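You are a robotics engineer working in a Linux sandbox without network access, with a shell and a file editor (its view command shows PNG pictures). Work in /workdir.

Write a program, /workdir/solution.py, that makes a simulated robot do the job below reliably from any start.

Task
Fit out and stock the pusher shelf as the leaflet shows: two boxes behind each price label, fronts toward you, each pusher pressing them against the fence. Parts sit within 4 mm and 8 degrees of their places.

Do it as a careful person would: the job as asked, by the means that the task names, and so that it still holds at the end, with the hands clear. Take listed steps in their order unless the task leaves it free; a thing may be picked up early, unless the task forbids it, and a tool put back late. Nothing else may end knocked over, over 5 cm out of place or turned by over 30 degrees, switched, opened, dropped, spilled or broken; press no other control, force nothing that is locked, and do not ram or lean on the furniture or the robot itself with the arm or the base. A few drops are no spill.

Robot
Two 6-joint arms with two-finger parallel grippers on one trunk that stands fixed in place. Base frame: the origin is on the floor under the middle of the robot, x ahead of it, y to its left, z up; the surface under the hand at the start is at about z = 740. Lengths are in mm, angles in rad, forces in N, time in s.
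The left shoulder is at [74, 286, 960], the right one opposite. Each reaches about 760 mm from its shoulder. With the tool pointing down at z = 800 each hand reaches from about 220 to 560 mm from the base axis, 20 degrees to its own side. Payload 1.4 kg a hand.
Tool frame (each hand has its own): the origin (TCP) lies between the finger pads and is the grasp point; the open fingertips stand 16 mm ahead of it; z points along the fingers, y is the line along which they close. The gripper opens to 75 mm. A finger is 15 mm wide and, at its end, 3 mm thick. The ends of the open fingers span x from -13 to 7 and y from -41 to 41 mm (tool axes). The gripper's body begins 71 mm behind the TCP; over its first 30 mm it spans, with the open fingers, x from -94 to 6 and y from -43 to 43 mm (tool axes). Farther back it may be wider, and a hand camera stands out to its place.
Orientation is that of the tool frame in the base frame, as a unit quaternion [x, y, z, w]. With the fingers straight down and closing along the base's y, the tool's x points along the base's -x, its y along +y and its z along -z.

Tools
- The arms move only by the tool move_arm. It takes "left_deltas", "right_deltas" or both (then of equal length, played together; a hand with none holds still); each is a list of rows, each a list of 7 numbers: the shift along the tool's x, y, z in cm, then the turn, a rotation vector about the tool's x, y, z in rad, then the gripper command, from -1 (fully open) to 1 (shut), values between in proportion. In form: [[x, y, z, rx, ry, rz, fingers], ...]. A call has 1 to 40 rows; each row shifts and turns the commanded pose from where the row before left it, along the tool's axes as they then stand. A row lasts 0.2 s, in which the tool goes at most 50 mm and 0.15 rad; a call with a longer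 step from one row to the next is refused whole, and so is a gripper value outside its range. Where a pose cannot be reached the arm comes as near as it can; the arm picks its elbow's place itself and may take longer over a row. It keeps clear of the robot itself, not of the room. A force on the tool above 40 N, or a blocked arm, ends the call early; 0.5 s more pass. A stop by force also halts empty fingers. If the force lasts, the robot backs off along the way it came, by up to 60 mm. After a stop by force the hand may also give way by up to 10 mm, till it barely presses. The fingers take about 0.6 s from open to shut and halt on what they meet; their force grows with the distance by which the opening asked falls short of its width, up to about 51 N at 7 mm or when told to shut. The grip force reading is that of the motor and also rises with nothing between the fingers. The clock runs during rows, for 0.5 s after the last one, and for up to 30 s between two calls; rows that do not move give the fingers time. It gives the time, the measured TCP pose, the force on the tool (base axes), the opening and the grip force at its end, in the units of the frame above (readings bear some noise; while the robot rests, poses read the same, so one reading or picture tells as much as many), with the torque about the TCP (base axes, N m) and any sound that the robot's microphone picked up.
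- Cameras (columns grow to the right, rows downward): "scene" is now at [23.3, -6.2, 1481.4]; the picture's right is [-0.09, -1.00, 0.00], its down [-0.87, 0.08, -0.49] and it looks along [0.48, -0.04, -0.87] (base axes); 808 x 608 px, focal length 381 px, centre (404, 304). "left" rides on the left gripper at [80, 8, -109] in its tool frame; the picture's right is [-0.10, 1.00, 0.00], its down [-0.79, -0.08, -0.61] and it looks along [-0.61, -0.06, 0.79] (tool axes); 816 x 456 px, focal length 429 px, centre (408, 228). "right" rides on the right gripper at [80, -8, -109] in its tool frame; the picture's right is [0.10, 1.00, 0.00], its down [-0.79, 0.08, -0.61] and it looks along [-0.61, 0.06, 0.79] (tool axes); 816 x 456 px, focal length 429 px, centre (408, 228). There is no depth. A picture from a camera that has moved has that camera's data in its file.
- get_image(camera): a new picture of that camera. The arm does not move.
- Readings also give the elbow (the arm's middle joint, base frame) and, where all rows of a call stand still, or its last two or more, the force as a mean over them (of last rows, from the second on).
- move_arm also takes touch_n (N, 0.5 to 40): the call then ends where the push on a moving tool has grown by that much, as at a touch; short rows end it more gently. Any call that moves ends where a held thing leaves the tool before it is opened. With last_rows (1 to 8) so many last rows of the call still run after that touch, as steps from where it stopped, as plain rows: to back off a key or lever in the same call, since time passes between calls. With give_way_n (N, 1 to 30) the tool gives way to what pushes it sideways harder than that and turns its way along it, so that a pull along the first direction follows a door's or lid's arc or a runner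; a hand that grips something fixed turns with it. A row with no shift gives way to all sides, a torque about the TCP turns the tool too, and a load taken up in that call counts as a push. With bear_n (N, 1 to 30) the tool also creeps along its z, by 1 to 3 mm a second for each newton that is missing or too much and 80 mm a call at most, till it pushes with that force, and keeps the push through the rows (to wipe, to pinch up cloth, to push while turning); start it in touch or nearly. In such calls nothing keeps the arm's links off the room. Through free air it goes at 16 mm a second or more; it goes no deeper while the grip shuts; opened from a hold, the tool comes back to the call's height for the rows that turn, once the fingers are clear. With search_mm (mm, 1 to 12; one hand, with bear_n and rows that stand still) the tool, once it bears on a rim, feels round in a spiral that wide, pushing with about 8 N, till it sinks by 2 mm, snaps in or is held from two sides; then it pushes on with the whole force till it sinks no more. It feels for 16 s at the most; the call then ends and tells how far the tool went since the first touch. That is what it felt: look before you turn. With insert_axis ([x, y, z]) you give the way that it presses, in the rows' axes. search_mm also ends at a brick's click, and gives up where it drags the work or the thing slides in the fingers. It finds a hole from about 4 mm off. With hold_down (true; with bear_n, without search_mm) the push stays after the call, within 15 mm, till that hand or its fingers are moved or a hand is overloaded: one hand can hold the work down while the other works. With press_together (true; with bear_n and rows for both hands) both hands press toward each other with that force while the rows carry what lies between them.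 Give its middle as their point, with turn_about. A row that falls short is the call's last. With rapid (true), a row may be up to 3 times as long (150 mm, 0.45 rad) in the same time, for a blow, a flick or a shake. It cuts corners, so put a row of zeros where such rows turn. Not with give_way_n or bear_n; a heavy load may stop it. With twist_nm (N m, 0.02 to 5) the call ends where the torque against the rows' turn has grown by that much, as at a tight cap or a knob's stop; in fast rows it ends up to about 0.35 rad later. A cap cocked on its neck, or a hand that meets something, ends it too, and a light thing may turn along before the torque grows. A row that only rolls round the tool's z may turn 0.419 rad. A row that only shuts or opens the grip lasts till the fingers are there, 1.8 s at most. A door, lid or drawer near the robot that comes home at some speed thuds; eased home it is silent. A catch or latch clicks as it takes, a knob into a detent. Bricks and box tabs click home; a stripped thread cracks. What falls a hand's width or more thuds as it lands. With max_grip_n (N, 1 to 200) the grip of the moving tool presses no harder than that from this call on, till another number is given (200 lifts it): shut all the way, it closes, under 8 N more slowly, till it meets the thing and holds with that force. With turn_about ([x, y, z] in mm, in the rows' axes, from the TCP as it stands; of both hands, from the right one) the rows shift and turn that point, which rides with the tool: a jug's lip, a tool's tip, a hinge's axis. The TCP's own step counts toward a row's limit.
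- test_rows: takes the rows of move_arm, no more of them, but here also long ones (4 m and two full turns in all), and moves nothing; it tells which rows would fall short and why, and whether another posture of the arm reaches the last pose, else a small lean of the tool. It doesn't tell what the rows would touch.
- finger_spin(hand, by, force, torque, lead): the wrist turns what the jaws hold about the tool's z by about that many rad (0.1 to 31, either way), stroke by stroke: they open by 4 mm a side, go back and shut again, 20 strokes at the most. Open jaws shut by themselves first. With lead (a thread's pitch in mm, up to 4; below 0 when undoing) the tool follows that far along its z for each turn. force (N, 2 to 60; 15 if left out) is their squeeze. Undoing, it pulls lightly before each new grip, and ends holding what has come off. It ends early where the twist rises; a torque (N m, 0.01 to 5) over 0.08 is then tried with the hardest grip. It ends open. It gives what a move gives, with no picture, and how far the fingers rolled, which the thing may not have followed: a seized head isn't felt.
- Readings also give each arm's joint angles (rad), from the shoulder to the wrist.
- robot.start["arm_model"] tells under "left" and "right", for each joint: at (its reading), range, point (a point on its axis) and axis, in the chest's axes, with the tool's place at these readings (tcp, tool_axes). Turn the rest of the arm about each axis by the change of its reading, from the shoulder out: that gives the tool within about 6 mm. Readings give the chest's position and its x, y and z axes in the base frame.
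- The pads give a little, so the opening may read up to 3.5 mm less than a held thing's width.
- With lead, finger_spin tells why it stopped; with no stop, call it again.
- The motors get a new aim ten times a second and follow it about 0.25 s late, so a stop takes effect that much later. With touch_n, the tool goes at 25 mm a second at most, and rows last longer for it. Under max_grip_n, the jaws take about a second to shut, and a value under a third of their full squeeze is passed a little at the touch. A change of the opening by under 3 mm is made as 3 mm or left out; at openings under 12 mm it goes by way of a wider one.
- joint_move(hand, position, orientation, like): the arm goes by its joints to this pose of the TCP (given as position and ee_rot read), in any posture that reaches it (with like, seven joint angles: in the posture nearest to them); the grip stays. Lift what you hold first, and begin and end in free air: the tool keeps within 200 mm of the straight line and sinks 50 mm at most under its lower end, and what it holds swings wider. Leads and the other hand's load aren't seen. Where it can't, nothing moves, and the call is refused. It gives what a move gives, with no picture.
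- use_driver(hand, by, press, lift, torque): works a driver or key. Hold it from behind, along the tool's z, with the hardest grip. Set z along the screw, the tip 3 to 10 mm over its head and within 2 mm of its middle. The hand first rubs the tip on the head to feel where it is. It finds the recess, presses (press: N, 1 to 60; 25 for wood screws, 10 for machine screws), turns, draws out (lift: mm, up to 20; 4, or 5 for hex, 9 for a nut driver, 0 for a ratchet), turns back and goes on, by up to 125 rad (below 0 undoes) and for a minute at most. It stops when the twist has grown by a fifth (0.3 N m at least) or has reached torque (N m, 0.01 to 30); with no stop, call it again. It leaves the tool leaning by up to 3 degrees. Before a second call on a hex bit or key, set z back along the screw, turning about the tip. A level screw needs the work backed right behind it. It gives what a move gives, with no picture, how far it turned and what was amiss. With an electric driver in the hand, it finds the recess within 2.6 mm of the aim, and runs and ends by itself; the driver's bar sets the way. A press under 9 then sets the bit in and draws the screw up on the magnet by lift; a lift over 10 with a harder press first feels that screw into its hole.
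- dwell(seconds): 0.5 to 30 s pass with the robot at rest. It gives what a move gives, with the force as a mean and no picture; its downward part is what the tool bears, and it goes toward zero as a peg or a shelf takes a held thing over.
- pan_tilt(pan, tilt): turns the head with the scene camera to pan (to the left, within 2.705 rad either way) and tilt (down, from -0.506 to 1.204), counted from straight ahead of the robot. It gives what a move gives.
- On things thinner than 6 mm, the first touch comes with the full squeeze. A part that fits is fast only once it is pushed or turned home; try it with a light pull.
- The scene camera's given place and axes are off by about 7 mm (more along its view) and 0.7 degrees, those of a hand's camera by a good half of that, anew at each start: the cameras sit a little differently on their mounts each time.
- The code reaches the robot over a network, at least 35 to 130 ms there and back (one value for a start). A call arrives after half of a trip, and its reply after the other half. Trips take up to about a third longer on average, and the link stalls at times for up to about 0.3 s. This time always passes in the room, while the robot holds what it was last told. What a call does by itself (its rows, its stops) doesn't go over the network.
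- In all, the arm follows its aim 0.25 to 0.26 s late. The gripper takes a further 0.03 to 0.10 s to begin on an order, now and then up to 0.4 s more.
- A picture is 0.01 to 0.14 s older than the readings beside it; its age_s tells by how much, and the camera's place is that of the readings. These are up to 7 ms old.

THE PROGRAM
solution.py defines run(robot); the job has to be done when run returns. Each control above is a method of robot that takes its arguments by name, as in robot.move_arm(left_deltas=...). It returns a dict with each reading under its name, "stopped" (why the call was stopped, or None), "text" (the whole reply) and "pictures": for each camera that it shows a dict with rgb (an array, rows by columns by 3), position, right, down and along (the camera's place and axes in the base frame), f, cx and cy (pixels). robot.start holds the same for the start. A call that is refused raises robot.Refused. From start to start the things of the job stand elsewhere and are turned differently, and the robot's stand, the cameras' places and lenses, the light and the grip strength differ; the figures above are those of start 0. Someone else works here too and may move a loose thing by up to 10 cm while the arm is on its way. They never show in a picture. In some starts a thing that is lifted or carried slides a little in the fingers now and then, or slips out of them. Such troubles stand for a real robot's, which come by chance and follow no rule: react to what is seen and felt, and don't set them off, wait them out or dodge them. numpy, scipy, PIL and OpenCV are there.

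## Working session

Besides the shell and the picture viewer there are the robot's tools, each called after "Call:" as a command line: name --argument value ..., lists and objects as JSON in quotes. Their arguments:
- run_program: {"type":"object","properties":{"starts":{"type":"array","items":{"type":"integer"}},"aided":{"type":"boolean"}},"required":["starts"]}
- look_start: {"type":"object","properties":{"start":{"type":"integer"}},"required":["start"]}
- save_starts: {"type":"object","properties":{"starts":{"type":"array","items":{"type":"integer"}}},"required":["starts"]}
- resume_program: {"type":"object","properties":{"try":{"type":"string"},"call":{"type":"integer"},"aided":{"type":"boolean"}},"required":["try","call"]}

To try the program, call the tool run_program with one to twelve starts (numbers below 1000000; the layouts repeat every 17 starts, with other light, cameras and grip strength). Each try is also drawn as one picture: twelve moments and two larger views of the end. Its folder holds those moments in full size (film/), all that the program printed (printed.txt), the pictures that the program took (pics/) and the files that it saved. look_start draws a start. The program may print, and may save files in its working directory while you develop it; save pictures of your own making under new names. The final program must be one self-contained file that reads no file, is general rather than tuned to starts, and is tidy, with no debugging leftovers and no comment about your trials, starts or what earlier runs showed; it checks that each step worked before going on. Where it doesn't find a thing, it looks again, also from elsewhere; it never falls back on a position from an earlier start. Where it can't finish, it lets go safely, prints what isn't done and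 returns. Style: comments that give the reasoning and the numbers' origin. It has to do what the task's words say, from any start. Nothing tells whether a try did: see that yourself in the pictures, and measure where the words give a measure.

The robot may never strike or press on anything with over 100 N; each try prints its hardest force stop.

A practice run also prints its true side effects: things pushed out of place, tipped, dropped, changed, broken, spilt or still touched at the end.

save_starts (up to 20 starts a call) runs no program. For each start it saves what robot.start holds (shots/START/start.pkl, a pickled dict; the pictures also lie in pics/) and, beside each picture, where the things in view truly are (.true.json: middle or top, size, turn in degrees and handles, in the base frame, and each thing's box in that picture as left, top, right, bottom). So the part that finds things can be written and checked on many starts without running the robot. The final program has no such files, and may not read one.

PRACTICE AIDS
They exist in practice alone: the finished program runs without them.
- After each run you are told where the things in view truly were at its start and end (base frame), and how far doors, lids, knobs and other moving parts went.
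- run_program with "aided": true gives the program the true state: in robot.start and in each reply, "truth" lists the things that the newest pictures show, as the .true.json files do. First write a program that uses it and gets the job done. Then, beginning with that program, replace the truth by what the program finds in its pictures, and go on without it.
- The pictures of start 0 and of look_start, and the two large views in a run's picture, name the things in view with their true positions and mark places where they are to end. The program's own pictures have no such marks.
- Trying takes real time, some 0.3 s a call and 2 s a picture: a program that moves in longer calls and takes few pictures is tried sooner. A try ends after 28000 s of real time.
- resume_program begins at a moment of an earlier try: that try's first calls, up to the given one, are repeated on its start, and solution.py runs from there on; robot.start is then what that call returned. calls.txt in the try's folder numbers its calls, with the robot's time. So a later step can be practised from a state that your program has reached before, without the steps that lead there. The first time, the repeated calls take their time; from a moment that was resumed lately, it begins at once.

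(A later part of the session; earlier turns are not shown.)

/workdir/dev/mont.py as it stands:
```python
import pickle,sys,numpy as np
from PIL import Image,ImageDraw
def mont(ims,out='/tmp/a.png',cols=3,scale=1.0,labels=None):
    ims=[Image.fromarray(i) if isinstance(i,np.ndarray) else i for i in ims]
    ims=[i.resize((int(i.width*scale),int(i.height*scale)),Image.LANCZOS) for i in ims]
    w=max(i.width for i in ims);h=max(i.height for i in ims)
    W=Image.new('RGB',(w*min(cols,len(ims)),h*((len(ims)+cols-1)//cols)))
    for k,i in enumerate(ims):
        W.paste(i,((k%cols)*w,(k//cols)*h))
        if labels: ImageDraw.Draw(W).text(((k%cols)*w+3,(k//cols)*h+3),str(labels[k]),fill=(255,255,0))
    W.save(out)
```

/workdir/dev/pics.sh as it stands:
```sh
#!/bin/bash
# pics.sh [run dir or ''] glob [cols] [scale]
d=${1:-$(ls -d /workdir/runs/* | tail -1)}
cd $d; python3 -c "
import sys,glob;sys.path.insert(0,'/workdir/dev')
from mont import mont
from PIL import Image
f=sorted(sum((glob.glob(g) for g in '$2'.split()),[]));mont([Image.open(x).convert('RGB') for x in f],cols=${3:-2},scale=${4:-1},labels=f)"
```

View /tmp/a.png

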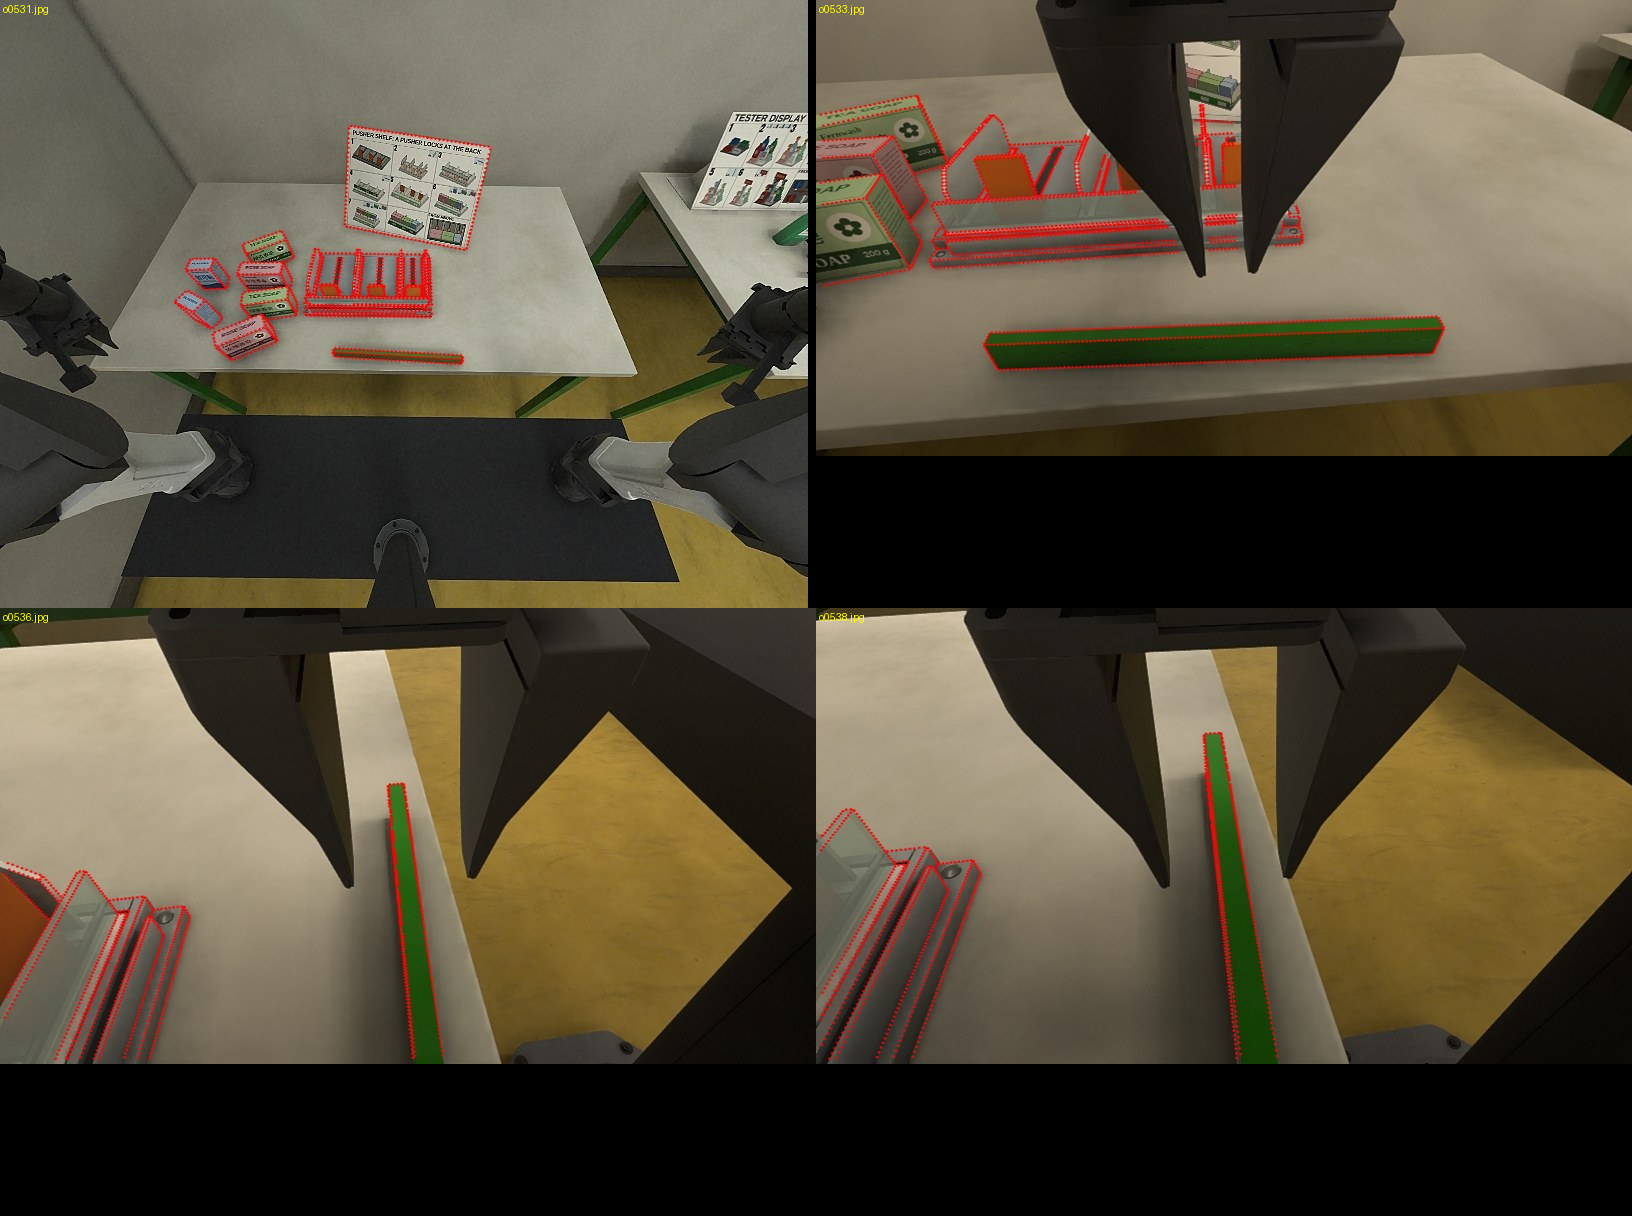

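```bash
cd /workdir; sed -n '/^\[829/,/^\[911/p' runs/020_start35/log.txt | grep -v "survey\|STEP" | cut -c1-210; echo; sed -n '/^\[29 /,/^\[60 /p' runs/020_start37/log.txt | grep -v "survey\|STEP" | cut -c1-210; dev/pics.sh runs/020_start35 'o0832.jpg o0834.jpg o0863.jpg o0865.jpg' 2 1
```

```text
[829 1254]   OFF strip price strip true-est [-0.4  0.8  0.1] dyaw -179.9 tilt 0 (est 1)
[829 1254] leg left tea [669.2 413.2 740.    0.    0.  -60.7] [-15.    0.   74.2 180.  -10.   -0. ] -15 relay [387.  325.8 740.    0.    0.  -67.5]
[832 1263]   look l te0.53/131 corr [ 0.03  0.13 -0.41 -0.1   0.02 -0.06] true-est [-2.4  0.4  0. ] dyaw 0.1 tilt 0 (est 0) w=74.9
[834 1265]   look l te0.53/170 corr [ 0.16  0.08 -0.17 -0.08  0.07 -0.06] true-est [-2.6  0.4  0. ] dyaw 0.5 tilt 0 (est 0) w=74.9
[844 1276]   OFF strip price strip true-est [-0.5  0.7  0.1] dyaw 180.0 tilt 0 (est 1)
[844 1276] leg left tea [669.3 412.6 740.    0.   -0.  -61.6] [-15.    0.   74.2 180.  -10.   -0. ] -15 relay [387.  325.8 740.    0.    0.  -67.5]
[847 1284]   look l te0.57/120 corr [-0.14  0.2  -0.27 -0.05 -0.01 -0.01] true-est [-2.4  0.7  0. ] dyaw 0.2 tilt 0 (est 0) w=74.9
[849 1285]   look l te0.46/190 corr [ 0.71 -0.19 -0.62  0.22  0.05  0.12] true-est [ 3.2 -7.6  0. ] dyaw 0.3 tilt 0 (est 0) w=74.9
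[860 1298]   OFF strip price strip true-est [-0.5  0.5 -0. ] dyaw 179.9 tilt 0 (est 1)
[860 1298] leg left tea [668.7 412.6 740.    0.   -0.  -61.5] [-15.    0.   74.2 180.  -10.   -0. ] -15 relay [387.  325.8 740.    0.    0.  -67.5]
[863 1304]   look l te0.56/126 corr [-0.28  0.41 -0.19 -0.11 -0.02 -0.04] true-est [-2.4  1.6  0. ] dyaw 0.2 tilt 0 (est 0) w=74.9
[865 1306]   look l te0.19/176 corr [0. 0. 0. 0. 0. 0.] true-est [-2.4  1.6  0. ] dyaw 0.2 tilt 0 (est 0) w=74.9
[869 1312]   OFF strip price strip true-est [-0.5  0.4 -0. ] dyaw 179.8 tilt 0 (est 1)
[869 1312] leg left tea [668.5 413.  740.    0.    0.  -60.5] [-15.    0.   74.2 180.  -10.   -0. ] -15 relay [387.  325.8 740.    0.    0.  -67.5]
[872 1320]   look l te0.52/136 corr [-0.29  0.13 -0.32 -0.05 -0.03 -0.04] true-est [-1.7  1.8  0. ] dyaw 0.2 tilt 0 (est 0) w=74.9
[874 1321]   look l te0.35/183 corr [ 0.37  1.9   0.39 -0.14  0.08 -0.  ] true-est [-1.7  1.8  0. ] dyaw 0.2 tilt 0 (est 0) w=74.9
[885 1333]   OFF strip price strip true-est [-0.6  0.3 -0.1] dyaw 179.7 tilt 0 (est 1)
[885 1333] leg left tea [668.9 412.5 740.    0.   -0.  -61.9] [  0.    0.   74.2 180.  -20.   -0. ] -15 relay [365.  205.8 740.    0.    0.  -90. ]
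[888 1341]   look l te0.48/161 corr [ 0.18 -0.46 -0.41  0.06  0.1   0.03] true-est [-1.2  3.1  0. ] dyaw 0.8 tilt 0 (est 0) w=74.9
[890 1343]   look l te0.55/229 corr [-0.2   0.28  0.48  0.    0.05 -0.01] true-est [-1.3  2.  -0. ] dyaw 0.8 tilt 0 (est 0) w=74.9
[898 1352]    bias [0. 0. 0. 0. 0. 0.] opening 42.8
[902 1358]    slide [-1.88 -4.55] 5.3 10.11
[902 1358]   look l sh0.48/134 fe0.54/238 st0.61/111 ro0.63/111 te0.33/24 corr [-0.55 -1.38  0.01  0.09 -0.12  0.07] true-est [-1.   0.8  5.4] dyaw -0.4 tilt 1 (est 5) w=42.5
[904 1360]    slide [-2.43 -4.48] 5.45 0.63
[904 1360]   look l sh0.41/114 fe0.55/253 st0.64/126 ro0.61/97 te0.40/16 corr [-0.27  0.04 -0.27  0.06 -0.03  0.05] true-est [-0.7  0.9  5.4] dyaw -0.4 tilt 5 (est 0) w=42.5
[911 1370]   OFF strip price strip true-est [-0.8  0.9  0.6] dyaw -180.0 tilt 0 (est 0)

[29 78]   look r sh0.49/926 pu0.43/37 pu0.43/128 pu0.40/145 ro0.60/59 te0.36/32 fe0.45/171 di0.54/177 corr [-0.15  1.45 -0.01 -0.15 -0.15  0.19]  w=75.0
[31 85] leg right divider [ 366.9 -480.2  740.    -0.    -0.  -170.4] [  0.   0.  49. 180.  50.  -0.] 0 goal [520.7 114.3 750.   -0.   -0.  179.7]
[34 102]   look r sh0.70/207 di0.67/148 di0.28/68 di0.57/64 di0.51/142 corr [ 1.6   0.09 -0.14  0.07 -0.04 -0.09] true-est [-0.3 -1.2  0. ] dyaw 0.2 tilt 0 (est 0) w=28.6
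[38 108] leg right divider [ 366.9 -480.3  740.    -0.    -0.  -170.4] [  0.   0.  49. 180.  50.  -0.] 0 goal [520.7 114.3 750.   -0.   -0.  179.7]
[41 124]   look r sh0.70/214 di0.30/69 di0.68/149 di0.57/64 di0.52/148 corr [ 0.11  0.13 -0.23  0.01 -0.09 -0.1 ] true-est [-0.2 -1.3 -0. ] dyaw 0.1 tilt 0 (est 0) w=28.6
[45 129] leg right divider [ 366.9 -480.4  740.    -0.    -0.  -170.4] [  0.   0.  49. 180.  50.  -0.] 0 goal [520.7 114.3 750.   -0.   -0.  179.7]
[48 143]   look r sh0.69/215 di0.25/64 di0.69/138 di0.53/144 di0.53/62 corr [ 0.1   0.26 -0.01 -0.01 -0.03 -0.03] true-est [-0.2 -1.3 -0. ] dyaw 0.1 tilt 0 (est 0) w=28.6
[52 148] leg right divider [ 366.7 -480.2  740.    -0.    -0.  -170.4] [  0.   0.  49. 180.  50.  -0.] 0 goal [520.7 114.3 750.   -0.   -0.  179.7]
[55 162]   look r sh0.70/209 di0.32/70 di0.68/148 di0.53/62 di0.54/147 corr [ 0.05  0.26 -0.06  0.02 -0.01  0.02] true-est [-0.4 -1.1 -0. ] dyaw 0.2 tilt 0 (est 0) w=28.6
[57 164]   look r sh0.51/69 di0.54/188 di0.47/293 di0.45/62 di0.66/63 corr [-0.23  0.01 -0.56 -0.02  0.03 -0.02] true-est [-1.6 -1.7 -0. ] dyaw -0.0 tilt 0 (est 0) w=28.6
[63 169]    bias [ 0.75  0.14  2.23 -0.01  0.7  -0.13] opening 2.0
[67 177]    slide [5.5  1.98] -0.54 6.56
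[67 177]   look r sh0.73/185 pu0.77/18 ro0.32/167 te0.54/118 corr [-0.21  0.43 -0.6   0.12 -0.36  0.05] true-est [-0.5 -1.6 -5.2] dyaw 0.4 tilt 7 (est 7) w=2.0
[67 177]    room 0.38 0.18
[71 181] peck -5 0.0 [-5.09 -0.13  5.45 -4.34 -0.02 21.  ]
[73 183] slid [ 2.93 -0.78  7.06  3.85  0.08 24.31]
[74 186] down [ 2.26 -1.03 11.68  2.35  0.08 16.88]
[75 189] pushed [ 2.95 -1.53  4.76  2.96 -1.23  6.24]
[76 192] pushed [ 2.94 -1.8   4.59  2.95 -1.94  6.5 ]
[81 200]    slide [6.79 3.27] 1.61 10.12
[81 200]   look r sh0.51/77 di0.51/266 di0.49/52 di0.62/66 corr [-0.22  0.87 -0.21 -0.14 -0.02  0.11] true-est [-3.3 -1.7  1.2] dyaw -0.1 tilt 0 (est 1) w=2.0
[83 202]    slide [5.66 4.6 ] 0.05 3.8
[83 202]   look r sh0.50/73 di0.49/278 di0.54/59 di0.67/63 corr [-0.01  0.24 -0.18 -0.05  0.02 -0.  ] true-est [-3.3 -2.1  0.6] dyaw -0.1 tilt 1 (est 1) w=2.0
[94 215] leg right divider [ 374.8 -482.4  740.     0.    -0.  -170.4] [  0.   0.  49. 180.  50.  -0.] 0 goal [520.7 114.3 750.   -0.   -0.  179.7]
[97 229]   look r sh0.67/200 di0.30/68 di0.69/135 di0.53/155 di0.55/58 corr [-0.23 -0.16  0.11  0.02 -0.06 -0.11] true-est [-0.3 -1.3  0. ] dyaw 0.1 tilt 0 (est 0) w=29.0
[99 230]   look r sh0.47/67 di0.52/192 di0.55/274 di0.62/62 di0.56/42 corr [ 0.12  0.01 -0.21  0.    0.01  0.02] true-est [ 0.7 -0.9  0. ] dyaw -0.1 tilt 0 (est 0) w=29.0
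[106 237]    bias [ 1.16  0.12 -0.15 -0.03 -0.66 -0.08] opening 2.0
[110 244]    slide [3.75 1.91] -0.02 4.23
[110 244]   look r sh0.76/175 ro0.41/159 te0.43/145 corr [-0.3   0.42 -0.32 -0.02 -0.06  0.09] true-est [ 0.9 -0.1 -3.3] dyaw 0.4 tilt 7 (est 6) w=2.0
[110 244]    room 0.38 0.18
[114 249] peck -5 0.0 [-6.21  0.01  3.98 -5.48  0.28 19.47]
[116 251] slid [ 2.44 -1.59  6.39  3.38 -0.07 23.8 ]
[117 253] down [ 2.21 -1.78  9.78  2.29 -0.78 14.8 ]
[118 256] pushed [ 2.2  -2.01  3.1   2.2  -1.96  4.04]
[119 259] pushed [ 2.62 -1.87  2.59  2.63 -2.05  4.59]
[124 266]   look r sh0.42/451 pu0.48/180 st0.53/133 ro0.52/122 ro0.52/60 te0.43/80 te0.43/107 pl0.59/25 fe0.51/326 di0.65/183 corr [ 0.59 -0.21 -0.61 -0.    0.05 -0.02]  w=13.2
[124 266]    seating [0.65 0.25 0.23 0.23]
[126 272] leg right divider [ 534.2 -295.2  740.    -0.     0.  -175.5] [ 25.  -0.  49. 180.  20.  -0.] 0 goal [520.1 -11.7 750.   -0.   -0.  179.7]
[129 283]   look r sh0.59/522 di0.61/194 corr [-0.86  0.43  0.37 -0.07 -0.12  0.08] true-est [-0.7  0.  -0. ] dyaw 0.3 tilt 0 (est 0) w=29.2
[131 284]   look r sh0.58/589 pu0.40/30 di0.55/275 corr [-0.31 -0.61  0.06 -0.02 -0.04  0.07] true-est [0.3 0.1 0. ] dyaw 0.2 tilt 0 (est 0) w=29.2
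[137 290]    bias [0.45 0.13 1.75 0.05 0.98 0.  ] opening 2.0
[141 296]    slide [-0.2  -1.04] -0.84 2.66
[141 296]   look r sh0.62/643 pu0.33/84 pu0.53/35 di0.65/178 te0.50/117 corr [-0.18 -0.64 -0.14  0.05  0.02 -0.01] true-est [-0.6 -0.1 -0. ] dyaw 0.3 tilt 6 (est 7) w=2.0
[141 296]    room 0.48 0.27
[145 300] peck -5 0.0 [-7.51 -0.78  3.16 -6.65 -1.55 19.79]
[147 303] slid [ 2.21 -0.34  7.41  3.32 -0.6  26.42]
[148 305] down [ 2.53 -1.79 10.14  2.57 -1.04 13.82]
[149 308] pushed [ 2.4  -1.74 -0.43  2.41 -1.57  0.46]
[155 316]   look r sh0.46/552 pu0.44/103 pu0.37/185 di0.65/74 st0.52/134 ro0.43/35 ro0.57/17 te0.43/95 te0.48/19 fe0.45/333 di0.66/178 corr [-0.31 -0.    0.39 -0.06 -0.01 -0.03]  w=13.2
[155 316]    seating [0.67 0.23 0.27 0.29]
[157 321] leg right divider [ 400.3 -393.1  740.     0.     0.     3.8] [  0.   0.  49. 180.  10. 180.] 0 goal [ 519.5 -137.7  750.     0.     0.    -0.3]
[160 330]   look r sh0.57/645 pu0.42/115 di0.51/26 di0.56/189 di0.56/162 corr [-0.03  0.59  0.17 -0.03  0.01  0.06] true-est [ 0.2  0.2 -0. ] dyaw 0.1 tilt 0 (est 0) w=29.2
[162 331]   look r sh0.60/559 pu0.43/83 di0.53/255 di0.57/227 corr [ 0.31 -0.05  0.04  0.   -0.01  0.05] true-est [ 0.2  0.2 -0. ] dyaw 0.1 tilt 0 (est 0) w=29.2
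[167 336]    bias [-0.36  0.22  3.02  0.2   0.55  0.01] opening 2.0
[171 342]    slide [0.01 2.09] -1.55 4.52
[171 342]   look r sh0.52/495 di0.68/191 corr [ 0.05 -0.04 -0.41  0.05  0.02  0.01] true-est [ 0.1  0.8 -3.1] dyaw 0.3 tilt 7 (est 6) w=2.0
[171 342]    room 0.44 0.19
[175 347] peck -5 0.0 [-4.46  0.86  4.67 -3.8   0.95 19.39]
[177 349] slid [ 1.92  1.49  4.6   2.92  1.35 22.65]
[178 351] down [1.23 0.98 4.19 1.29 0.96 8.54]
[179 354] pushed [1.09 2.06 4.33 1.1  2.47 6.01]
[180 356] pushed [1.95 2.38 3.91 1.98 1.83 6.65]
[185 363]    slide [0.47 4.92] -3.07 9.66
[185 363]   look r sh0.60/590 pu0.42/87 di0.54/222 corr [-0.35  0.83  0.35 -0.01 -0.01 -0.09] true-est [-0.6  0.9 -2.3] dyaw -0.1 tilt 4 (est 4) w=2.0
[187 364]    slide [1.37 4.68] -4.17 1.95
[187 364]   look r sh0.60/620 pu0.43/91 di0.55/227 corr [-0.18  0.43  0.12 -0.06 -0.04 -0.04] true-est [-0.8  0.8 -1.5] dyaw -0.3 tilt 1 (est 1) w=2.0
[197 376] leg right divider [ 401.7 -395.1  740.     0.     0.     3.9] [  0.   0.  49. 180.  10. 180.] 0 goal [ 519.5 -137.7  750.     0.     0.    -0.3]
[200 386]   look r sh0.58/636 pu0.44/111 di0.55/25 di0.57/191 di0.58/164 corr [ 0.23 -0.61  0.05  0.02 -0.01  0.09] true-est [0.3 0.1 0. ] dyaw -0.0 tilt 0 (est 0) w=29.2
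[202 387]   look r sh0.59/546 pu0.40/82 di0.52/252 di0.57/223 corr [ 0.16 -0.36 -0.18  0.03  0.01  0.03] true-est [ 0.4 -0.1  0. ] dyaw -0.0 tilt 0 (est 0) w=29.2
[211 396]    bias [-1.13  0.22  3.6   0.23  1.59  0.02] opening 2.0
[215 402]    slide [0.89 0.78] 0.42 1.88
[215 402]   look r sh0.55/543 di0.66/193 corr [ 0.71 -0.3  -0.52 -0.02  0.11 -0.09] true-est [ 1.3 -0.5  0.6] dyaw -0.3 tilt 6 (est 6) w=2.0
[215 402]    room 0.43 0.18
[219 406] peck -5 0.0 [-7.94  1.85  3.97 -6.95  1.69 21.91]
[221 408] slid [ 3.2   1.64  5.72  4.34  1.96 24.96]
[222 410] down [1.69 2.38 3.5  1.72 2.42 6.8 ]
[223 413] pushed [ 2.37  2.52 -0.09  2.39  2.71  2.16]
[228 419]   look r sh0.45/642 pu0.44/85 pu0.49/130 di0.42/81 di0.58/148 ro0.52/20 ro0.59/47 te0.37/76 te0.45/116 pl0.62/55 pl0.59/34 di0.72/165 corr [ 1.09 -0.59  0.25  0.08  0.01 -0.04]  w=13.2
[228 419]    seating [0.72 0.17 0.14 0.21]
[230 423] leg right divider [ 353.8 -316.3  740.     0.     0.    -7.9] [  0.   0.  49. 180.  10. 180.] 0 goal [ 519.2 -211.7  750.     0.     0.    -0.3]
[233 432]   look r sh0.51/681 pu0.46/58 pu0.50/128 di0.62/43 di0.70/151 fe0.41/53 di0.62/184 corr [-1.19  1.32  0.55 -0.08 -0.04  0.07] true-est [ 0.5 -0.5 -0. ] dyaw -0.3 tilt 0 (est 0) w=29.2
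[235 434]   look r sh0.48/606 pu0.47/144 di0.57/19 di0.67/162 fe0.34/90 di0.58/252 corr [-0.23 -0.17 -0.06  0.03  0.03  0.07] true-est [ 0.5 -0.7 -0. ] dyaw -0.3 tilt 0 (est 0) w=29.2
[241 439]    bias [-1.26  0.22  3.17  0.24  0.86  0.01] opening 2.0
[245 443]    slide [0.16 0.5 ] 0.4 1.16
[245 443]   look r sh0.19/425 di0.05/61 di0.12/244 corr [0. 0. 0. 0. 0. 0.] true-est [13.9  0.6 13.1] dyaw 0.2 tilt 3 (est 0) w=2.0
[245 443]    room 0.63 0.45
[249 448] peck -5 0.0 [-4.83  0.8  -1.74 -4.04  0.33 14.3 ]
[251 450] slid [ 1.33  0.96 -1.54  2.61  0.73 18.82]
[252 452] down [ 2.39  0.42 -0.8   2.41  0.56  1.16]
[258 460]   look r sh0.40/426 pu0.36/88 di0.64/19 di0.55/50 di0.64/113 st0.47/45 te0.41/46 fe0.41/159 di0.61/180 corr [-0.14 -0.23 -0.01  0.05  0.09 -0.15]  w=13.2
[258 460]    seating [0.61 0.23 0.23 0.28]
[260 465] leg left fence [340.8  -6.  740.   -0.   -0.  -89. ] [-70.   0.  44. 180.   0. 180.] 0 goal [426.8 -48.3 750.   -0.    0.  -90.3]
[263 476]   look l sh0.48/585 pu0.40/167 pu0.53/101 di0.47/159 di0.73/124 di0.68/34 st0.53/154 fe0.70/309 corr [-0.22 -0.73 -0.28  0.11 -0.05  0.03] true-est [-0.1  0.2 -0. ] dyaw -0.3 tilt 0 (est 0) w=29.2
[265 478]   look l sh0.39/491 pu0.36/208 pu0.47/108 di0.51/137 di0.69/94 st0.49/202 fe0.67/347 corr [-0.28 -0.31 -0.13  0.05  0.04 -0.04] true-est [-0.1  0.1 -0. ] dyaw -0.4 tilt 0 (est 0) w=29.2
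[271 483]    bias [-0.04 -0.15 -0.55  0.32  0.9  -0.07] opening 3.2
[275 488]    slide [ 0.06 -5.02] 0.78 6.42
[275 488]   look l sh0.51/436 pu0.42/216 pu0.46/36 di0.53/269 di0.73/138 st0.57/107 corr [-0.5  -0.2   0.2  -0.05  0.07  0.09] true-est [ 0.3  1.6 -0.1] dyaw 0.2 tilt 1 (est 1) w=3.2
[275 488]    room 0.43 0.44
[279 493] peck -5 0.0 [-4.61 -1.27  0.41 -4.2  -1.17 17.07]
[281 495] slid [-2.24  0.55 -0.08 -1.43 -2.95 23.15]
[282 496] down [ 0.52 -0.29  1.36  0.63 -1.27  9.94]
[283 499] pushed [ 1.81 -0.34 -0.06  1.81 -0.61 -0.85]
[289 508]   look l sh0.45/797 pu0.44/80 pu0.53/66 pu0.58/93 di0.70/124 di0.54/132 di0.64/159 di0.68/127 ro0.43/130 te0.56/91 fe0.59/419 corr [-1.74 -0.25  0.94 -0.03 -0.24 -0.11]  w=13.2
[289 508]    seating [0.59 0.17 0.18 0.18]
[294 519]   look l sh0.55/516 pu0.61/48 pu0.60/54 di0.74/80 di0.65/69 fe0.62/216 st0.61/304 ro0.37/105 pl0.50/60 corr [ 0.22 -0.07 -1.61 -0.    0.1   0.  ] true-est [0.1 0.5 0. ] dyaw 0.3 tilt 0 (est 0) w=13.2
[294 519] leg left strip [258.5 164.7 740.   -0.   -0.   89.4] [-15.   0.  30. 180.  20.  -0.] 0 relay [ 339.2 -143.9  740.     0.     0.   112.5]
[298 528]   look l sh0.48/490 pu0.52/97 pu0.55/70 pu0.57/27 di0.54/32 di0.71/52 di0.61/91 di0.76/38 fe0.60/279 st0.66/164 ro0.55/31 corr [ 0.4   0.34  0.1   0.05 -0.04 -0.04] true-est [0.1 0.5 0. ] dyaw 0.3 til
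[300 530]   look l sh0.49/386 pu0.50/21 pu0.49/64 pu0.49/25 di0.75/25 di0.65/46 di0.82/36 fe0.58/231 st0.66/257 ro0.34/100 corr [ 0.06 -0.32  0.01  0.09 -0.03  0.03] true-est [-0.   0.7  0. ] dyaw 0.4 tilt 0 (e
[308 537]    bias [-0.07 -0.37 -0.31 -0.2  -0.39 -0.2 ] opening 10.0
[312 543]    slide [0.23 1.  ] 0.97 3.59
[312 543]   look l sh0.39/519 pu0.44/119 di0.41/118 di0.70/143 fe0.53/311 corr [-0.16 -0.38  0.79 -0.07 -0.17  0.09] true-est [-1.4 -0.4  0.8] dyaw 0.7 tilt 1 (est 1) w=10.0
[322 557] leg right strip [ 339.4 -146.5  740.    -0.     0.   112.5] [-15.   0.  30. 180.  10.  -0.] 0 goal [404.8 -48.2 750.   -0.    0.  -90.3]
[325 564]   look r sh0.51/539 pu0.63/44 pu0.41/97 di0.58/209 di0.69/122 fe0.57/254 st0.63/142 corr [-0.4   0.46  0.14  0.13  0.07  0.07] true-est [-1.1  0.8  0. ] dyaw 0.2 tilt 0 (est 0) w=37.2
[327 566]   look r sh0.43/575 pu0.69/18 pu0.37/75 di0.54/163 di0.68/112 fe0.55/271 st0.57/181 corr [ 0.02 -0.16 -0.33  0.05  0.03  0.05] true-est [-1.4  0.7  0. ] dyaw 0.3 tilt 0 (est 0) w=37.2
[335 573]    bias [ 0.25  0.16  2.39 -0.11 -1.24  0.01] opening 10.0
[339 583]    slide [-0.58 -4.96] 1.2 8.77
[339 583]   look r sh0.43/232 pu0.33/77 pu0.44/132 di0.63/152 di0.54/228 fe0.53/226 te0.42/38 corr [ 0.96 -0.24 -0.51  0.1   0.12  0.05] true-est [-1.4  0.1 -0.2] dyaw 0.1 tilt 0 (est 0) w=10.0
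[339 583]    room 0.62 0.64
[343 587] peck -5 0.0 [-6.75  3.74 15.93 -7.03  4.49 29.47]
[348 592] peck -5 -0.57 [-3.45 -0.54  4.75 -3.86 -0.25 21.03]
[350 594] slid [ 0.65 -1.83  8.65  0.5  -0.37 18.39]
[351 596] down [ 0.7  -1.72  5.75  0.67 -1.07  1.28]
[352 600] pushed [ 0.82 -2.12  4.29  0.78 -0.58 -0.23]
[353 602] pushed [ 1.12 -2.41  1.55  1.1  -0.32 -1.21]
[358 610]   look r sh0.46/312 pu0.46/33 pu0.65/56 pu0.56/87 di0.63/49 di0.60/68 di0.59/159 di0.69/124 fe0.53/198 st0.54/185 ro0.40/133 te0.46/85 pl0.72/27 corr [ 0.42  0.57  0.82 -0.05  0.07  0.01]  w=15.2
[358 610]    seating [0.54 0.17 0.13 0.17]
[363 624]   look l sh0.53/255 pu0.47/216 pu0.40/63 di0.69/215 di0.67/137 di0.57/52 fe0.48/140 st0.45/74 corr [ 0.3  -0.97 -0.68 -0.03  0.01 -0.17]  w=0.0
[365 629] shove left [-21.76   0.44  -6.89] [-10.5   3.6   2.2]
[366 630] shove left [-5.12  0.9  -6.51] [ 0.2 -1.5  0.9]
[367 631] shove left [ 0.72  0.24 -6.84] [-9.1  2.7 -0.3]
[375 648]   look r sh0.39/343 pu0.48/61 pu0.43/118 di0.54/66 di0.62/161 fe0.47/311 st0.51/168 ro0.37/127 te0.32/89 te0.55/24 pl0.04/16 corr [ 0.85  0.42 -1.42 -0.05  0.01 -0.1 ]  w=0.0
[377 653] shove right [-16.46   0.82  -8.47] [-9.6 -2.7  0.8]
[378 654] shove right [-7.48  0.36 -8.78] [-9.5 -1.9  1.5]
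[379 655] shove right [-5.34  0.14 -7.98] [-2.7  0.5 -0.9]
[380 656] shove right [-0.08  0.06 -4.36] [ 5.2  4.4 -2. ]
[388 674]   look r sh0.56/345 pu0.52/75 pu0.47/138 pu0.44/211 di0.61/83 di0.69/150 di0.68/230 di0.52/58 fe0.50/124 st0.57/65 te0.40/88 corr [-0.07 -0.02  0.13  0.02 -0.04  0.03]  w=0.0
[391 680] shove right [-21.11  -1.43  -5.14] [-10.   -2.1   1.4]
[392 681] shove right [-4.58 -1.7  -5.44] [-6.6 -0.6  0.3]
[393 681] shove right [ 1.91 -0.45 -3.91] [2.3 0.8 0. ]
[398 690] leg left plaster [404.  423.4 740.    0.    0.  -75.6] [  0.   0.  74. 180.   0.  -0.] 0 relay [ 295.2   16.1  740.     0.     0.  -157.5]
[401 699]   look l pl0.64/137 corr [ 0.51  0.06 -1.07 -0.04  0.14 -0.  ] true-est [-0.7  0.4  0. ] dyaw -0.2 tilt 0 (est 0) w=66.4
[403 701]   look l pl0.62/174 corr [ 0.24  0.3   0.08 -0.1   0.09  0.01] true-est [-0.9  0.8  0. ] dyaw -0.0 tilt 0 (est 0) w=66.4
[413 711]    bias [-4.24 -0.41  9.49 -0.07 -0.65 -0.21] opening 38.8
[417 717]    slide [  5.56 -13.13] -2.76 16.02
[417 717]   look l sh0.52/208 pu0.67/16 pu0.52/42 di0.66/163 di0.63/47 fe0.42/95 st0.64/82 ro0.37/137 te0.42/143 corr [-0.81 -0.49 -0.07 -0.04 -0.16  0.03] true-est [ -7.5   2.1 -11.9] dyaw 0.2 tilt 1 (est 4) w
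[419 719]    slide [ 0.7  -1.91] -0.75 13.51
[419 719]   look l sh0.51/176 di0.67/147 fe0.49/63 st0.65/77 ro0.35/126 te0.45/114 corr [ 0.17 -0.3  -0.04  0.01 -0.08  0.11] true-est [-3.7  2.  -0.3] dyaw 0.3 tilt 2 (est 2) w=38.8
[421 721]    slide [ 0.27 11.81] -3.96 16.09
[421 721]   look l sh0.52/193 pu0.59/20 di0.69/168 di0.64/36 fe0.47/84 st0.66/81 ro0.39/130 te0.48/137 corr [-0.38  0.11  0.03 -0.03 -0.07 -0.07] true-est [-3.1  1.2 13.3] dyaw 0.2 tilt 1 (est 3) w=38.8
[430 733] leg right plaster [ 298.2   13.3  740.     0.     0.  -158.4] [  0.   0.  74. 180.   0.  -0.] 0 goal [ 451.  -174.4  762.    -0.     0.   -90.3]
[433 743]   look r sh0.53/311 pu0.64/21 di0.58/37 di0.58/168 fe0.60/196 st0.58/148 ro0.35/19 ro0.37/177 pl0.50/116 corr [-1.37  0.37 -0.12 -0.23 -0.17  0.03] true-est [0.5 0.1 0. ] dyaw -0.2 tilt 0 (est 0) w=66
[435 745]   look r sh0.44/221 di0.51/94 fe0.49/105 st0.62/143 ro0.38/167 pl0.53/175 corr [ 0.   -0.16 -0.67  0.01  0.14 -0.06] true-est [-0.5  0.3  0. ] dyaw -0.1 tilt 0 (est 0) w=66.0
[445 755]    bias [-1.76  0.21  1.49 -0.14  1.15  0.02] opening 38.8
[449 761]    slide [ 0.93 -0.17] -1.52 1.78
[449 761]   look r sh0.60/157 pu0.46/130 pu0.44/138 di0.63/43 di0.63/128 di0.62/65 fe0.41/35 st0.60/45 corr [-1.08  0.83  0.18 -0.16  0.02 -0.1 ] true-est [-0.7 -0.1  0.9] dyaw 0.1 tilt 0 (est 0) w=38.8
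[449 761]    room 0.28 0.41
[453 766] peck -5 0.0 [-6.67  1.54 42.63 -5.57  1.2  54.57]
[455 769] levelled [-0.7   1.01 39.57 -0.69  1.   40.44]
[459 773] down [ 1.39  0.83 -0.82  1.39  1.09 -0.94]
[463 777]   look r sh0.58/208 pu0.44/130 pu0.45/158 di0.71/37 di0.62/129 di0.60/172 fe0.35/131 st0.60/95 pl0.59/152 corr [-0.06  0.13  0.05 -0.04  0.03 -0.04] true-est [0.5 0.3 0.2] dyaw -0.1 tilt 0 (est 0) w=4
[463 777] placed (np.float64(0.5934297443554696), np.int64(152)) [ 0.48  1.01 -0.16 -0.08  0.06  0.1 ]
[465 782] leg left rose [514.9 220.  740.    0.    0.  -95.5] [  0.   0.  66. 180.   0. 180.] 0 goal [453.   51.6 762.   -0.    0.  -90.3]
[468 792]   look l sh0.53/185 di0.64/134 di0.59/52 fe0.60/64 ro0.58/89 ro0.60/62 te0.58/137 te0.42/116 corr [-0.54 -0.32 -0.61  0.03  0.08  0.08] true-est [-0.4  0.8 -0. ] dyaw 0.3 tilt 0 (est 0) w=68.0
[470 794]   look l sh0.45/64 di0.71/99 ro0.62/119 ro0.63/26 te0.59/177 te0.34/132 corr [-0.02 -0.58  0.27  0.08 -0.12  0.09] true-est [-0.2  1.  -0. ] dyaw 0.3 tilt 0 (est 0) w=68.0
[477 801]    bias [-1.21 -0.07  3.77 -0.01  0.67 -0.09] opening 41.8
[481 806]    slide [ 0.75 -0.14] 0.12 0.93
[481 806]   look l sh0.62/103 pu0.40/151 pu0.54/103 di0.58/125 corr [-0.38  0.19  0.65  0.03 -0.1  -0.03] true-est [1.1 2.  1.8] dyaw -0.0 tilt 2 (est 1) w=41.8
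[481 806]    room 0.23 0.32
[485 811] peck -5 0.0 [-6.05  1.49 44.04 -5.12  1.74 58.85]
[487 814] levelled [-2.93  1.89 37.25 -2.91  1.54 39.25]
[491 818] down [ 0.54  0.31 -0.47  0.54  0.14 -0.82]
[495 822]   look l sh0.52/215 pu0.42/163 pu0.49/89 di0.60/131 di0.68/33 fe0.43/68 st0.63/91 ro0.61/121 corr [-0.07 -0.15  0.16  0.    0.02 -0.06] true-est [1.4 1.4 0.2] dyaw 0.0 tilt 0 (est 1) w=49.8
[495 822] placed (np.float64(0.6105334336939248), np.int64(121)) [-1.39  0.39 -0.16 -0.8  -0.01 -0.02]
[497 827] leg left tea [ 408.6  241.3  740.     0.    -0.  -115.1] [-15.   0.  66. 180.  20. 180.] 0 goal [459.5 -74.4 763.8   5.    0.  -90.3]
[500 838]   look l sh0.39/203 pu0.57/82 pu0.62/54 pu0.65/29 di0.66/181 di0.63/84 di0.78/41 di0.77/18 fe0.61/22 st0.63/29 ro0.67/35 ro0.57/179 te0.56/87 corr [ 1.51 -0.02 -0.9  -0.03  0.14 -0.13] true-est [ 1.4 
[502 840]   look l sh0.34/156 pu0.67/38 pu0.59/28 di0.63/139 di0.40/58 di0.77/27 st0.65/30 ro0.47/211 te0.50/161 corr [ 0.08 -0.07 -0.01 -0.01  0.    0.08] true-est [-3.3 -0.2  0. ] dyaw 0.6 tilt 0 (est 0) w=67
[510 848]    bias [-0.71 -0.24  0.39  0.23 -0.58 -0.16] opening 41.8
[514 855]    slide [0.92 0.27] -0.68 1.45
[514 855]   look l sh0.66/48 pu0.61/76 pu0.60/65 di0.72/119 di0.57/33 st0.67/34 corr [-0.14  0.18  0.39  0.09 -0.12  0.08] true-est [-2.9  0.6  1.4] dyaw 0.8 tilt 5 (est 5) w=41.8
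[514 855]    room 0.42 0.37
[518 860] peck -5 0.0 [-7.42  6.05 42.23 -6.47  5.7  57.13]
[520 863] levelled [-1.85  4.36 37.89 -1.85  4.24 38.79]
[524 867] down [-0.42  0.02 -1.07 -0.42  0.23 -0.78]
[528 870]   look l sh0.66/102 pu0.61/76 pu0.63/63 di0.72/130 di0.46/28 fe0.46/121 st0.64/103 pl0.61/80 te0.68/111 corr [ 0.03  0.16  0.05  0.02 -0.01 -0.05] true-est [-2.2  0.2  1.3] dyaw -0.1 tilt 0 (est 1) w=
[528 870] placed (np.float64(0.6816779793770914), np.int64(111)) [-0.79  0.44 -3.17 -5.64  0.03  0.11]
[530 876]    found rose 0.45
[530 876] leg left plaster [520.8 347.3 740.   -0.    0.   20.9] [  0.   0.  74. 180.  10. 180.] 0 relay [295.2 -23.9 740.    0.    0.  -45. ]
[533 883]   look l sh0.25/28 te0.43/142 pl0.60/90 corr [ 0.79 -0.43 -0.62  0.02  0.1   0.09] true-est [-1.3 -0.8  0. ] dyaw 0.1 tilt 0 (est 0) w=65.8
[535 884]   look l te0.44/113 pl0.62/148 corr [-0.02  0.11 -0.26 -0.05  0.    0.  ] true-est [-0.2 -0.6  0. ] dyaw 0.5 tilt 0 (est 0) w=65.8
[544 894]    bias [-4.45 -0.3   4.33  0.1   3.47 -0.15] opening 38.8
[548 901]    slide [3.95 2.13] -4.35 6.95
[548 901]   look l sh0.31/77 pu0.58/26 di0.60/49 fe0.51/114 st0.61/103 ro0.64/76 te0.60/55 corr [-0.01 -0.12  0.08  0.05  0.03 -0.11] true-est [ 3.5  0.3 -2.6] dyaw 0.8 tilt 2 (est 4) w=38.8
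[550 903]    slide [3.94 2.14] -4.35 0.02
[550 903]   look l sh0.29/79 pu0.56/29 di0.62/60 fe0.54/107 st0.62/123 ro0.68/75 te0.57/58 corr [-0.01 -0.27 -0.21 -0.01 -0.02  0.12] true-est [ 3.8 -0.3 -2.9] dyaw 0.7 tilt 2 (est 0) w=38.8
[559 916]    found rose 0.43
[559 916] leg right plaster [297.7 -26.9 740.    0.    0.  -44.5] [  0.   0.  74. 180. -10. 180.] 0 goal [ 512.3 -174.7  762.    -0.     0.   -90.3]
[562 923]   look r sh0.40/179 pu0.60/70 di0.50/24 fe0.47/155 st0.48/129 ro0.55/69 pl0.59/117 corr [-0.45  0.17 -0.08 -0.   -0.14 -0.01] true-est [0.3 0.8 0. ] dyaw 0.3 tilt 0 (est 0) w=66.0
[564 925]   look r sh0.32/155 pu0.67/22 fe0.63/107 st0.52/107 ro0.61/41 pl0.62/149 corr [-0.66 -0.34 -0.38  0.05 -0.09  0.13] true-est [1.1 1.4 0. ] dyaw 0.2 tilt 0 (est 0) w=66.0
[572 936]    bias [-1.68  0.25 -0.18 -0.01 -0.67  0.08] opening 38.8
[576 942]    slide [ 0.01 -0.07] 0.39 0.59
[576 942]   look r sh0.51/94 pu0.32/139 di0.41/260 di0.40/39 st0.18/24 pl0.56/122 te0.21/44 corr [-1.53 -0.24 -0.12 -0.04 -0.25  0.03] true-est [ 0.7 -1.1  1.3] dyaw 0.1 tilt 0 (est 0) w=38.8
[576 942]    room 0.18 0.34
[580 946] peck -5 0.0 [-4.6   1.92 45.92 -3.57  2.05 57.55]
[582 950] levelled [-0.57  1.64 39.26 -0.57  1.66 39.9 ]
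[585 953] down [ 0.93 -0.01 -1.68  0.93 -0.04 -1.79]
[589 957]   look r sh0.47/118 pu0.31/156 di0.45/277 di0.38/48 st0.70/24 pl0.60/117 te0.60/53 pl0.66/119 corr [ 0.23 -0.14 -0.09  0.01  0.05 -0.09] true-est [-0.4 -0.1  0.8] dyaw -0.1 tilt 0 (est 0) w=47.8
[589 957] placed (np.float64(0.6645374263834828), np.int64(119)) [ 0.33 -0.6  -0.8   0.21  0.05  0.12]
[591 961]    found rose 0.43
[591 961] leg left rose [321.1 244.2 740.    0.    0.  -94.6] [-15.   0.  66. 180. -10.  -0.] 0 goal [517.9  51.3 762.   -0.    0.  -90.3]
[594 968]   look l ro0.44/93 corr [ 0.28  0.67 -0.48 -0.09  0.04  0.02] true-est [38.   9.5  0. ] dyaw 0.7 tilt 0 (est 0) w=68.0
[596 969]   look l ro0.00/115 corr [0. 0. 0. 0. 0. 0.] true-est [88.1 31.   0. ] dyaw 0.7 tilt 0 (est 0) w=68.0
[600 974] leg left rose [355.2 154.1 740.   -0.    0.  -92.4] [-30.   0.  66. 180.  20. 180.] 0 goal [517.2  51.3 762.   -0.    0.  -90.3]
[603 983]   look l sh0.39/424 pu0.61/85 pu0.62/54 di0.60/193 di0.67/57 fe0.55/202 st0.52/171 ro0.57/68 ro0.55/95 corr [ 0.69  0.57  0.15 -0.05  0.09 -0.24] true-est [0.5 0.3 0. ] dyaw -0.2 tilt 0 (est 0) w=68.0
[605 984]   look l sh0.32/359 pu0.70/21 pu0.60/30 di0.58/177 di0.63/68 fe0.53/108 st0.51/144 ro0.58/46 ro0.54/176 corr [-0.19 -0.01 -0.53  0.09  0.08  0.07] true-est [-1.5  0.   0. ] dyaw -0.0 tilt 0 (est 0) w=
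[611 991]    bias [ 0.16 -0.33 -0.95  0.05 -0.58  0.01] opening 41.8
[615 998]    slide [0.26 0.94] -1.13 2.05
[615 998]   look l sh0.38/71 pu0.39/169 pu0.39/17 di0.61/46 ro0.43/126 corr [ 0.4   0.11  0.2  -0.01  0.07  0.02] true-est [-0.9  1.3  1.5] dyaw 0.1 tilt 1 (est 1) w=41.8
[615 998]    room 0.34 0.39
[619 1002] peck -5 0.0 [-3.64  1.92 40.64 -2.78  2.13 54.85]
[621 1005] levelled [ 1.18  2.8  37.72  1.19  2.54 38.9 ]
[624 1009] down [-0.59  0.73 -0.14 -0.59  0.77 -0.08]
[628 1012]   look l sh0.39/65 pu0.39/199 pu0.60/23 di0.61/85 di0.63/51 di0.61/39 ro0.56/142 te0.68/54 ro0.66/163 corr [ 0.4   0.2   0.27 -0.04  0.    0.  ] true-est [-0.9  0.1  0.1] dyaw -0.1 tilt 0 (est 1) w=4
[628 1012] placed (np.float64(0.6637375654577871), np.int64(163)) [-1.16  1.73 -0.14 -0.56  0.04  0.13]
[630 1017] leg left tea [ 646.5  221.6  740.     0.    -0.  -121.2] [  0.    0.   71.5 180.  -25.  180. ] 10 relay [ 317.2  176.1  740.     0.     0.  -112.5]
[633 1029]   look l sh0.42/31 te0.45/173 corr [-0.69 -0.14 -0.64 -0.07 -0.14 -0.03] true-est [-0.1  0.8  0. ] dyaw -0.4 tilt 0 (est 0) w=72.8
[635 1030]   look l te0.56/125 corr [ 0.17  0.12 -0.19 -0.04  0.   -0.03] true-est [-0.9  0.6  0. ] dyaw -0.7 tilt 0 (est 0) w=72.8
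[644 1040]    bias [0. 0. 0. 0. 0. 0.] opening 42.4
[648 1047]    slide [-0.07  5.  ] 1.32 7.02
[648 1047]   look l sh0.35/287 di0.53/111 fe0.53/222 st0.54/156 ro0.36/43 corr [-0.65  0.07 -0.39 -0.01 -0.14 -0.13] true-est [ 0.1  2.4 10.1] dyaw 0.1 tilt 1 (est 1) w=42.2
[650 1048]    slide [-0.04  4.94] 1.26 0.15
[650 1048]   look l sh0.37/292 di0.53/110 fe0.49/197 st0.54/162 ro0.30/45 corr [-0.62 -0.01 -0.34  0.01 -0.12  0.04] true-est [ 0.6  2.6 10.1] dyaw 0.3 tilt 2 (est 0) w=42.2
[658 1061]    found tea 0.46
[658 1061] leg right tea [ 316.1  176.4  740.     0.    -0.  -112.7] [ 30.  -0.  66. 180.  20.  -0.] 0 goal [529.9 -74.8 763.8   5.    0.  -90.3]
[661 1070]   look r di0.38/21 fe0.47/26 ro0.55/44 te0.54/91 corr [-0.11  0.67  0.08 -0.13 -0.06  0.05] true-est [-1.3  1.9  0. ] dyaw 0.2 tilt 0 (est 0) w=68.0
[663 1071]   look r sh0.25/49 di0.58/19 fe0.38/56 st0.59/43 ro0.60/19 te0.52/166 corr [-0.19  0.69 -0.45 -0.09  0.08  0.03] true-est [-0.8  1.1  0. ] dyaw 0.4 tilt 0 (est 0) w=68.0
[669 1078]    bias [-0.12  0.23  0.68 -0.02 -0.18  0.09] opening 41.8
[673 1084]    slide [ 0.55 -0.47] 0.51 1.35
[673 1084]   look r sh0.39/53 pu0.35/187 di0.53/22 pl0.61/72 te0.41/109 pl0.73/44 corr [ 1.68  0.73 -0.09  0.03  0.31  0.13] true-est [ 1.3 -1.2  0.9] dyaw -0.6 tilt 5 (est 4) w=41.8
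[673 1084]    room 0.32 0.4
[677 1088] peck -5 0.0 [-5.03  2.78 42.22 -4.15  2.85 56.56]
[679 1091] levelled [ 0.03  3.49 37.47  0.03  3.32 38.19]
[682 1094] down [ 0.68 -0.91 -1.64  0.68 -0.98 -2.04]
[686 1098]   look r sh0.39/51 pu0.53/30 pu0.36/179 di0.45/25 di0.50/39 di0.62/27 pl0.53/77 ro0.72/22 te0.51/105 pl0.76/55 ro0.62/71 te0.61/152 corr [ 0.25 -0.06 -0.53  0.07  0.09 -0.06] true-est [-0.   0.2 -0.3
[686 1098] placed (np.float64(0.6072075056743246), np.int64(152)) [ 0.79 -0.7  -1.5  -5.37  0.33  0.24]
[692 1114]   look l sh0.30/120 pu0.39/264 pu0.54/18 pu0.61/22 di0.30/89 di0.65/81 di0.50/19 ro0.72/93 te0.70/54 ro0.63/184 corr [ 2.28 -0.57  0.43 -0.09  0.21 -0.  ]  w=0.0
[696 1119] shove left [7.98 0.12 1.89] [ 7.2 -1.7 -0.9]
[697 1120] shove left [-4.24 -0.13 -0.34] [ 4.4 -1.3 -0.9]
[703 1135]   look r sh0.00/16 pu0.06/63 pu0.35/62 te0.25/100 corr [0. 0. 0. 0. 0. 0.]  w=0.0
[707 1139] shove right [ 7.92 -0.59  2.38] [10.5  4.6 -2.1]
[708 1140] shove right [ 4.59 -0.78  4.5 ] [ 6.5  2.1 -0.1]
[709 1141] shove right [-6.05  0.57 -1.69] [10.5  3.7 -1.8]
[715 1154]   look r sh0.41/141 pu0.55/59 pu0.39/91 pu0.36/181 di0.59/34 di0.59/101 di0.54/110 ro0.63/83 te0.77/48 pl0.50/165 ro0.56/90 te0.60/79 corr [-1.32  0.51  0.93  0.09 -0.37 -0.23]  w=0.0
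[719 1158] shove right [ 8.97 -0.71  0.75] [8. 2. 0.]
[720 1159] shove right [-5.07 -0.93 -2.31] [2.8 0.2 0. ]
```

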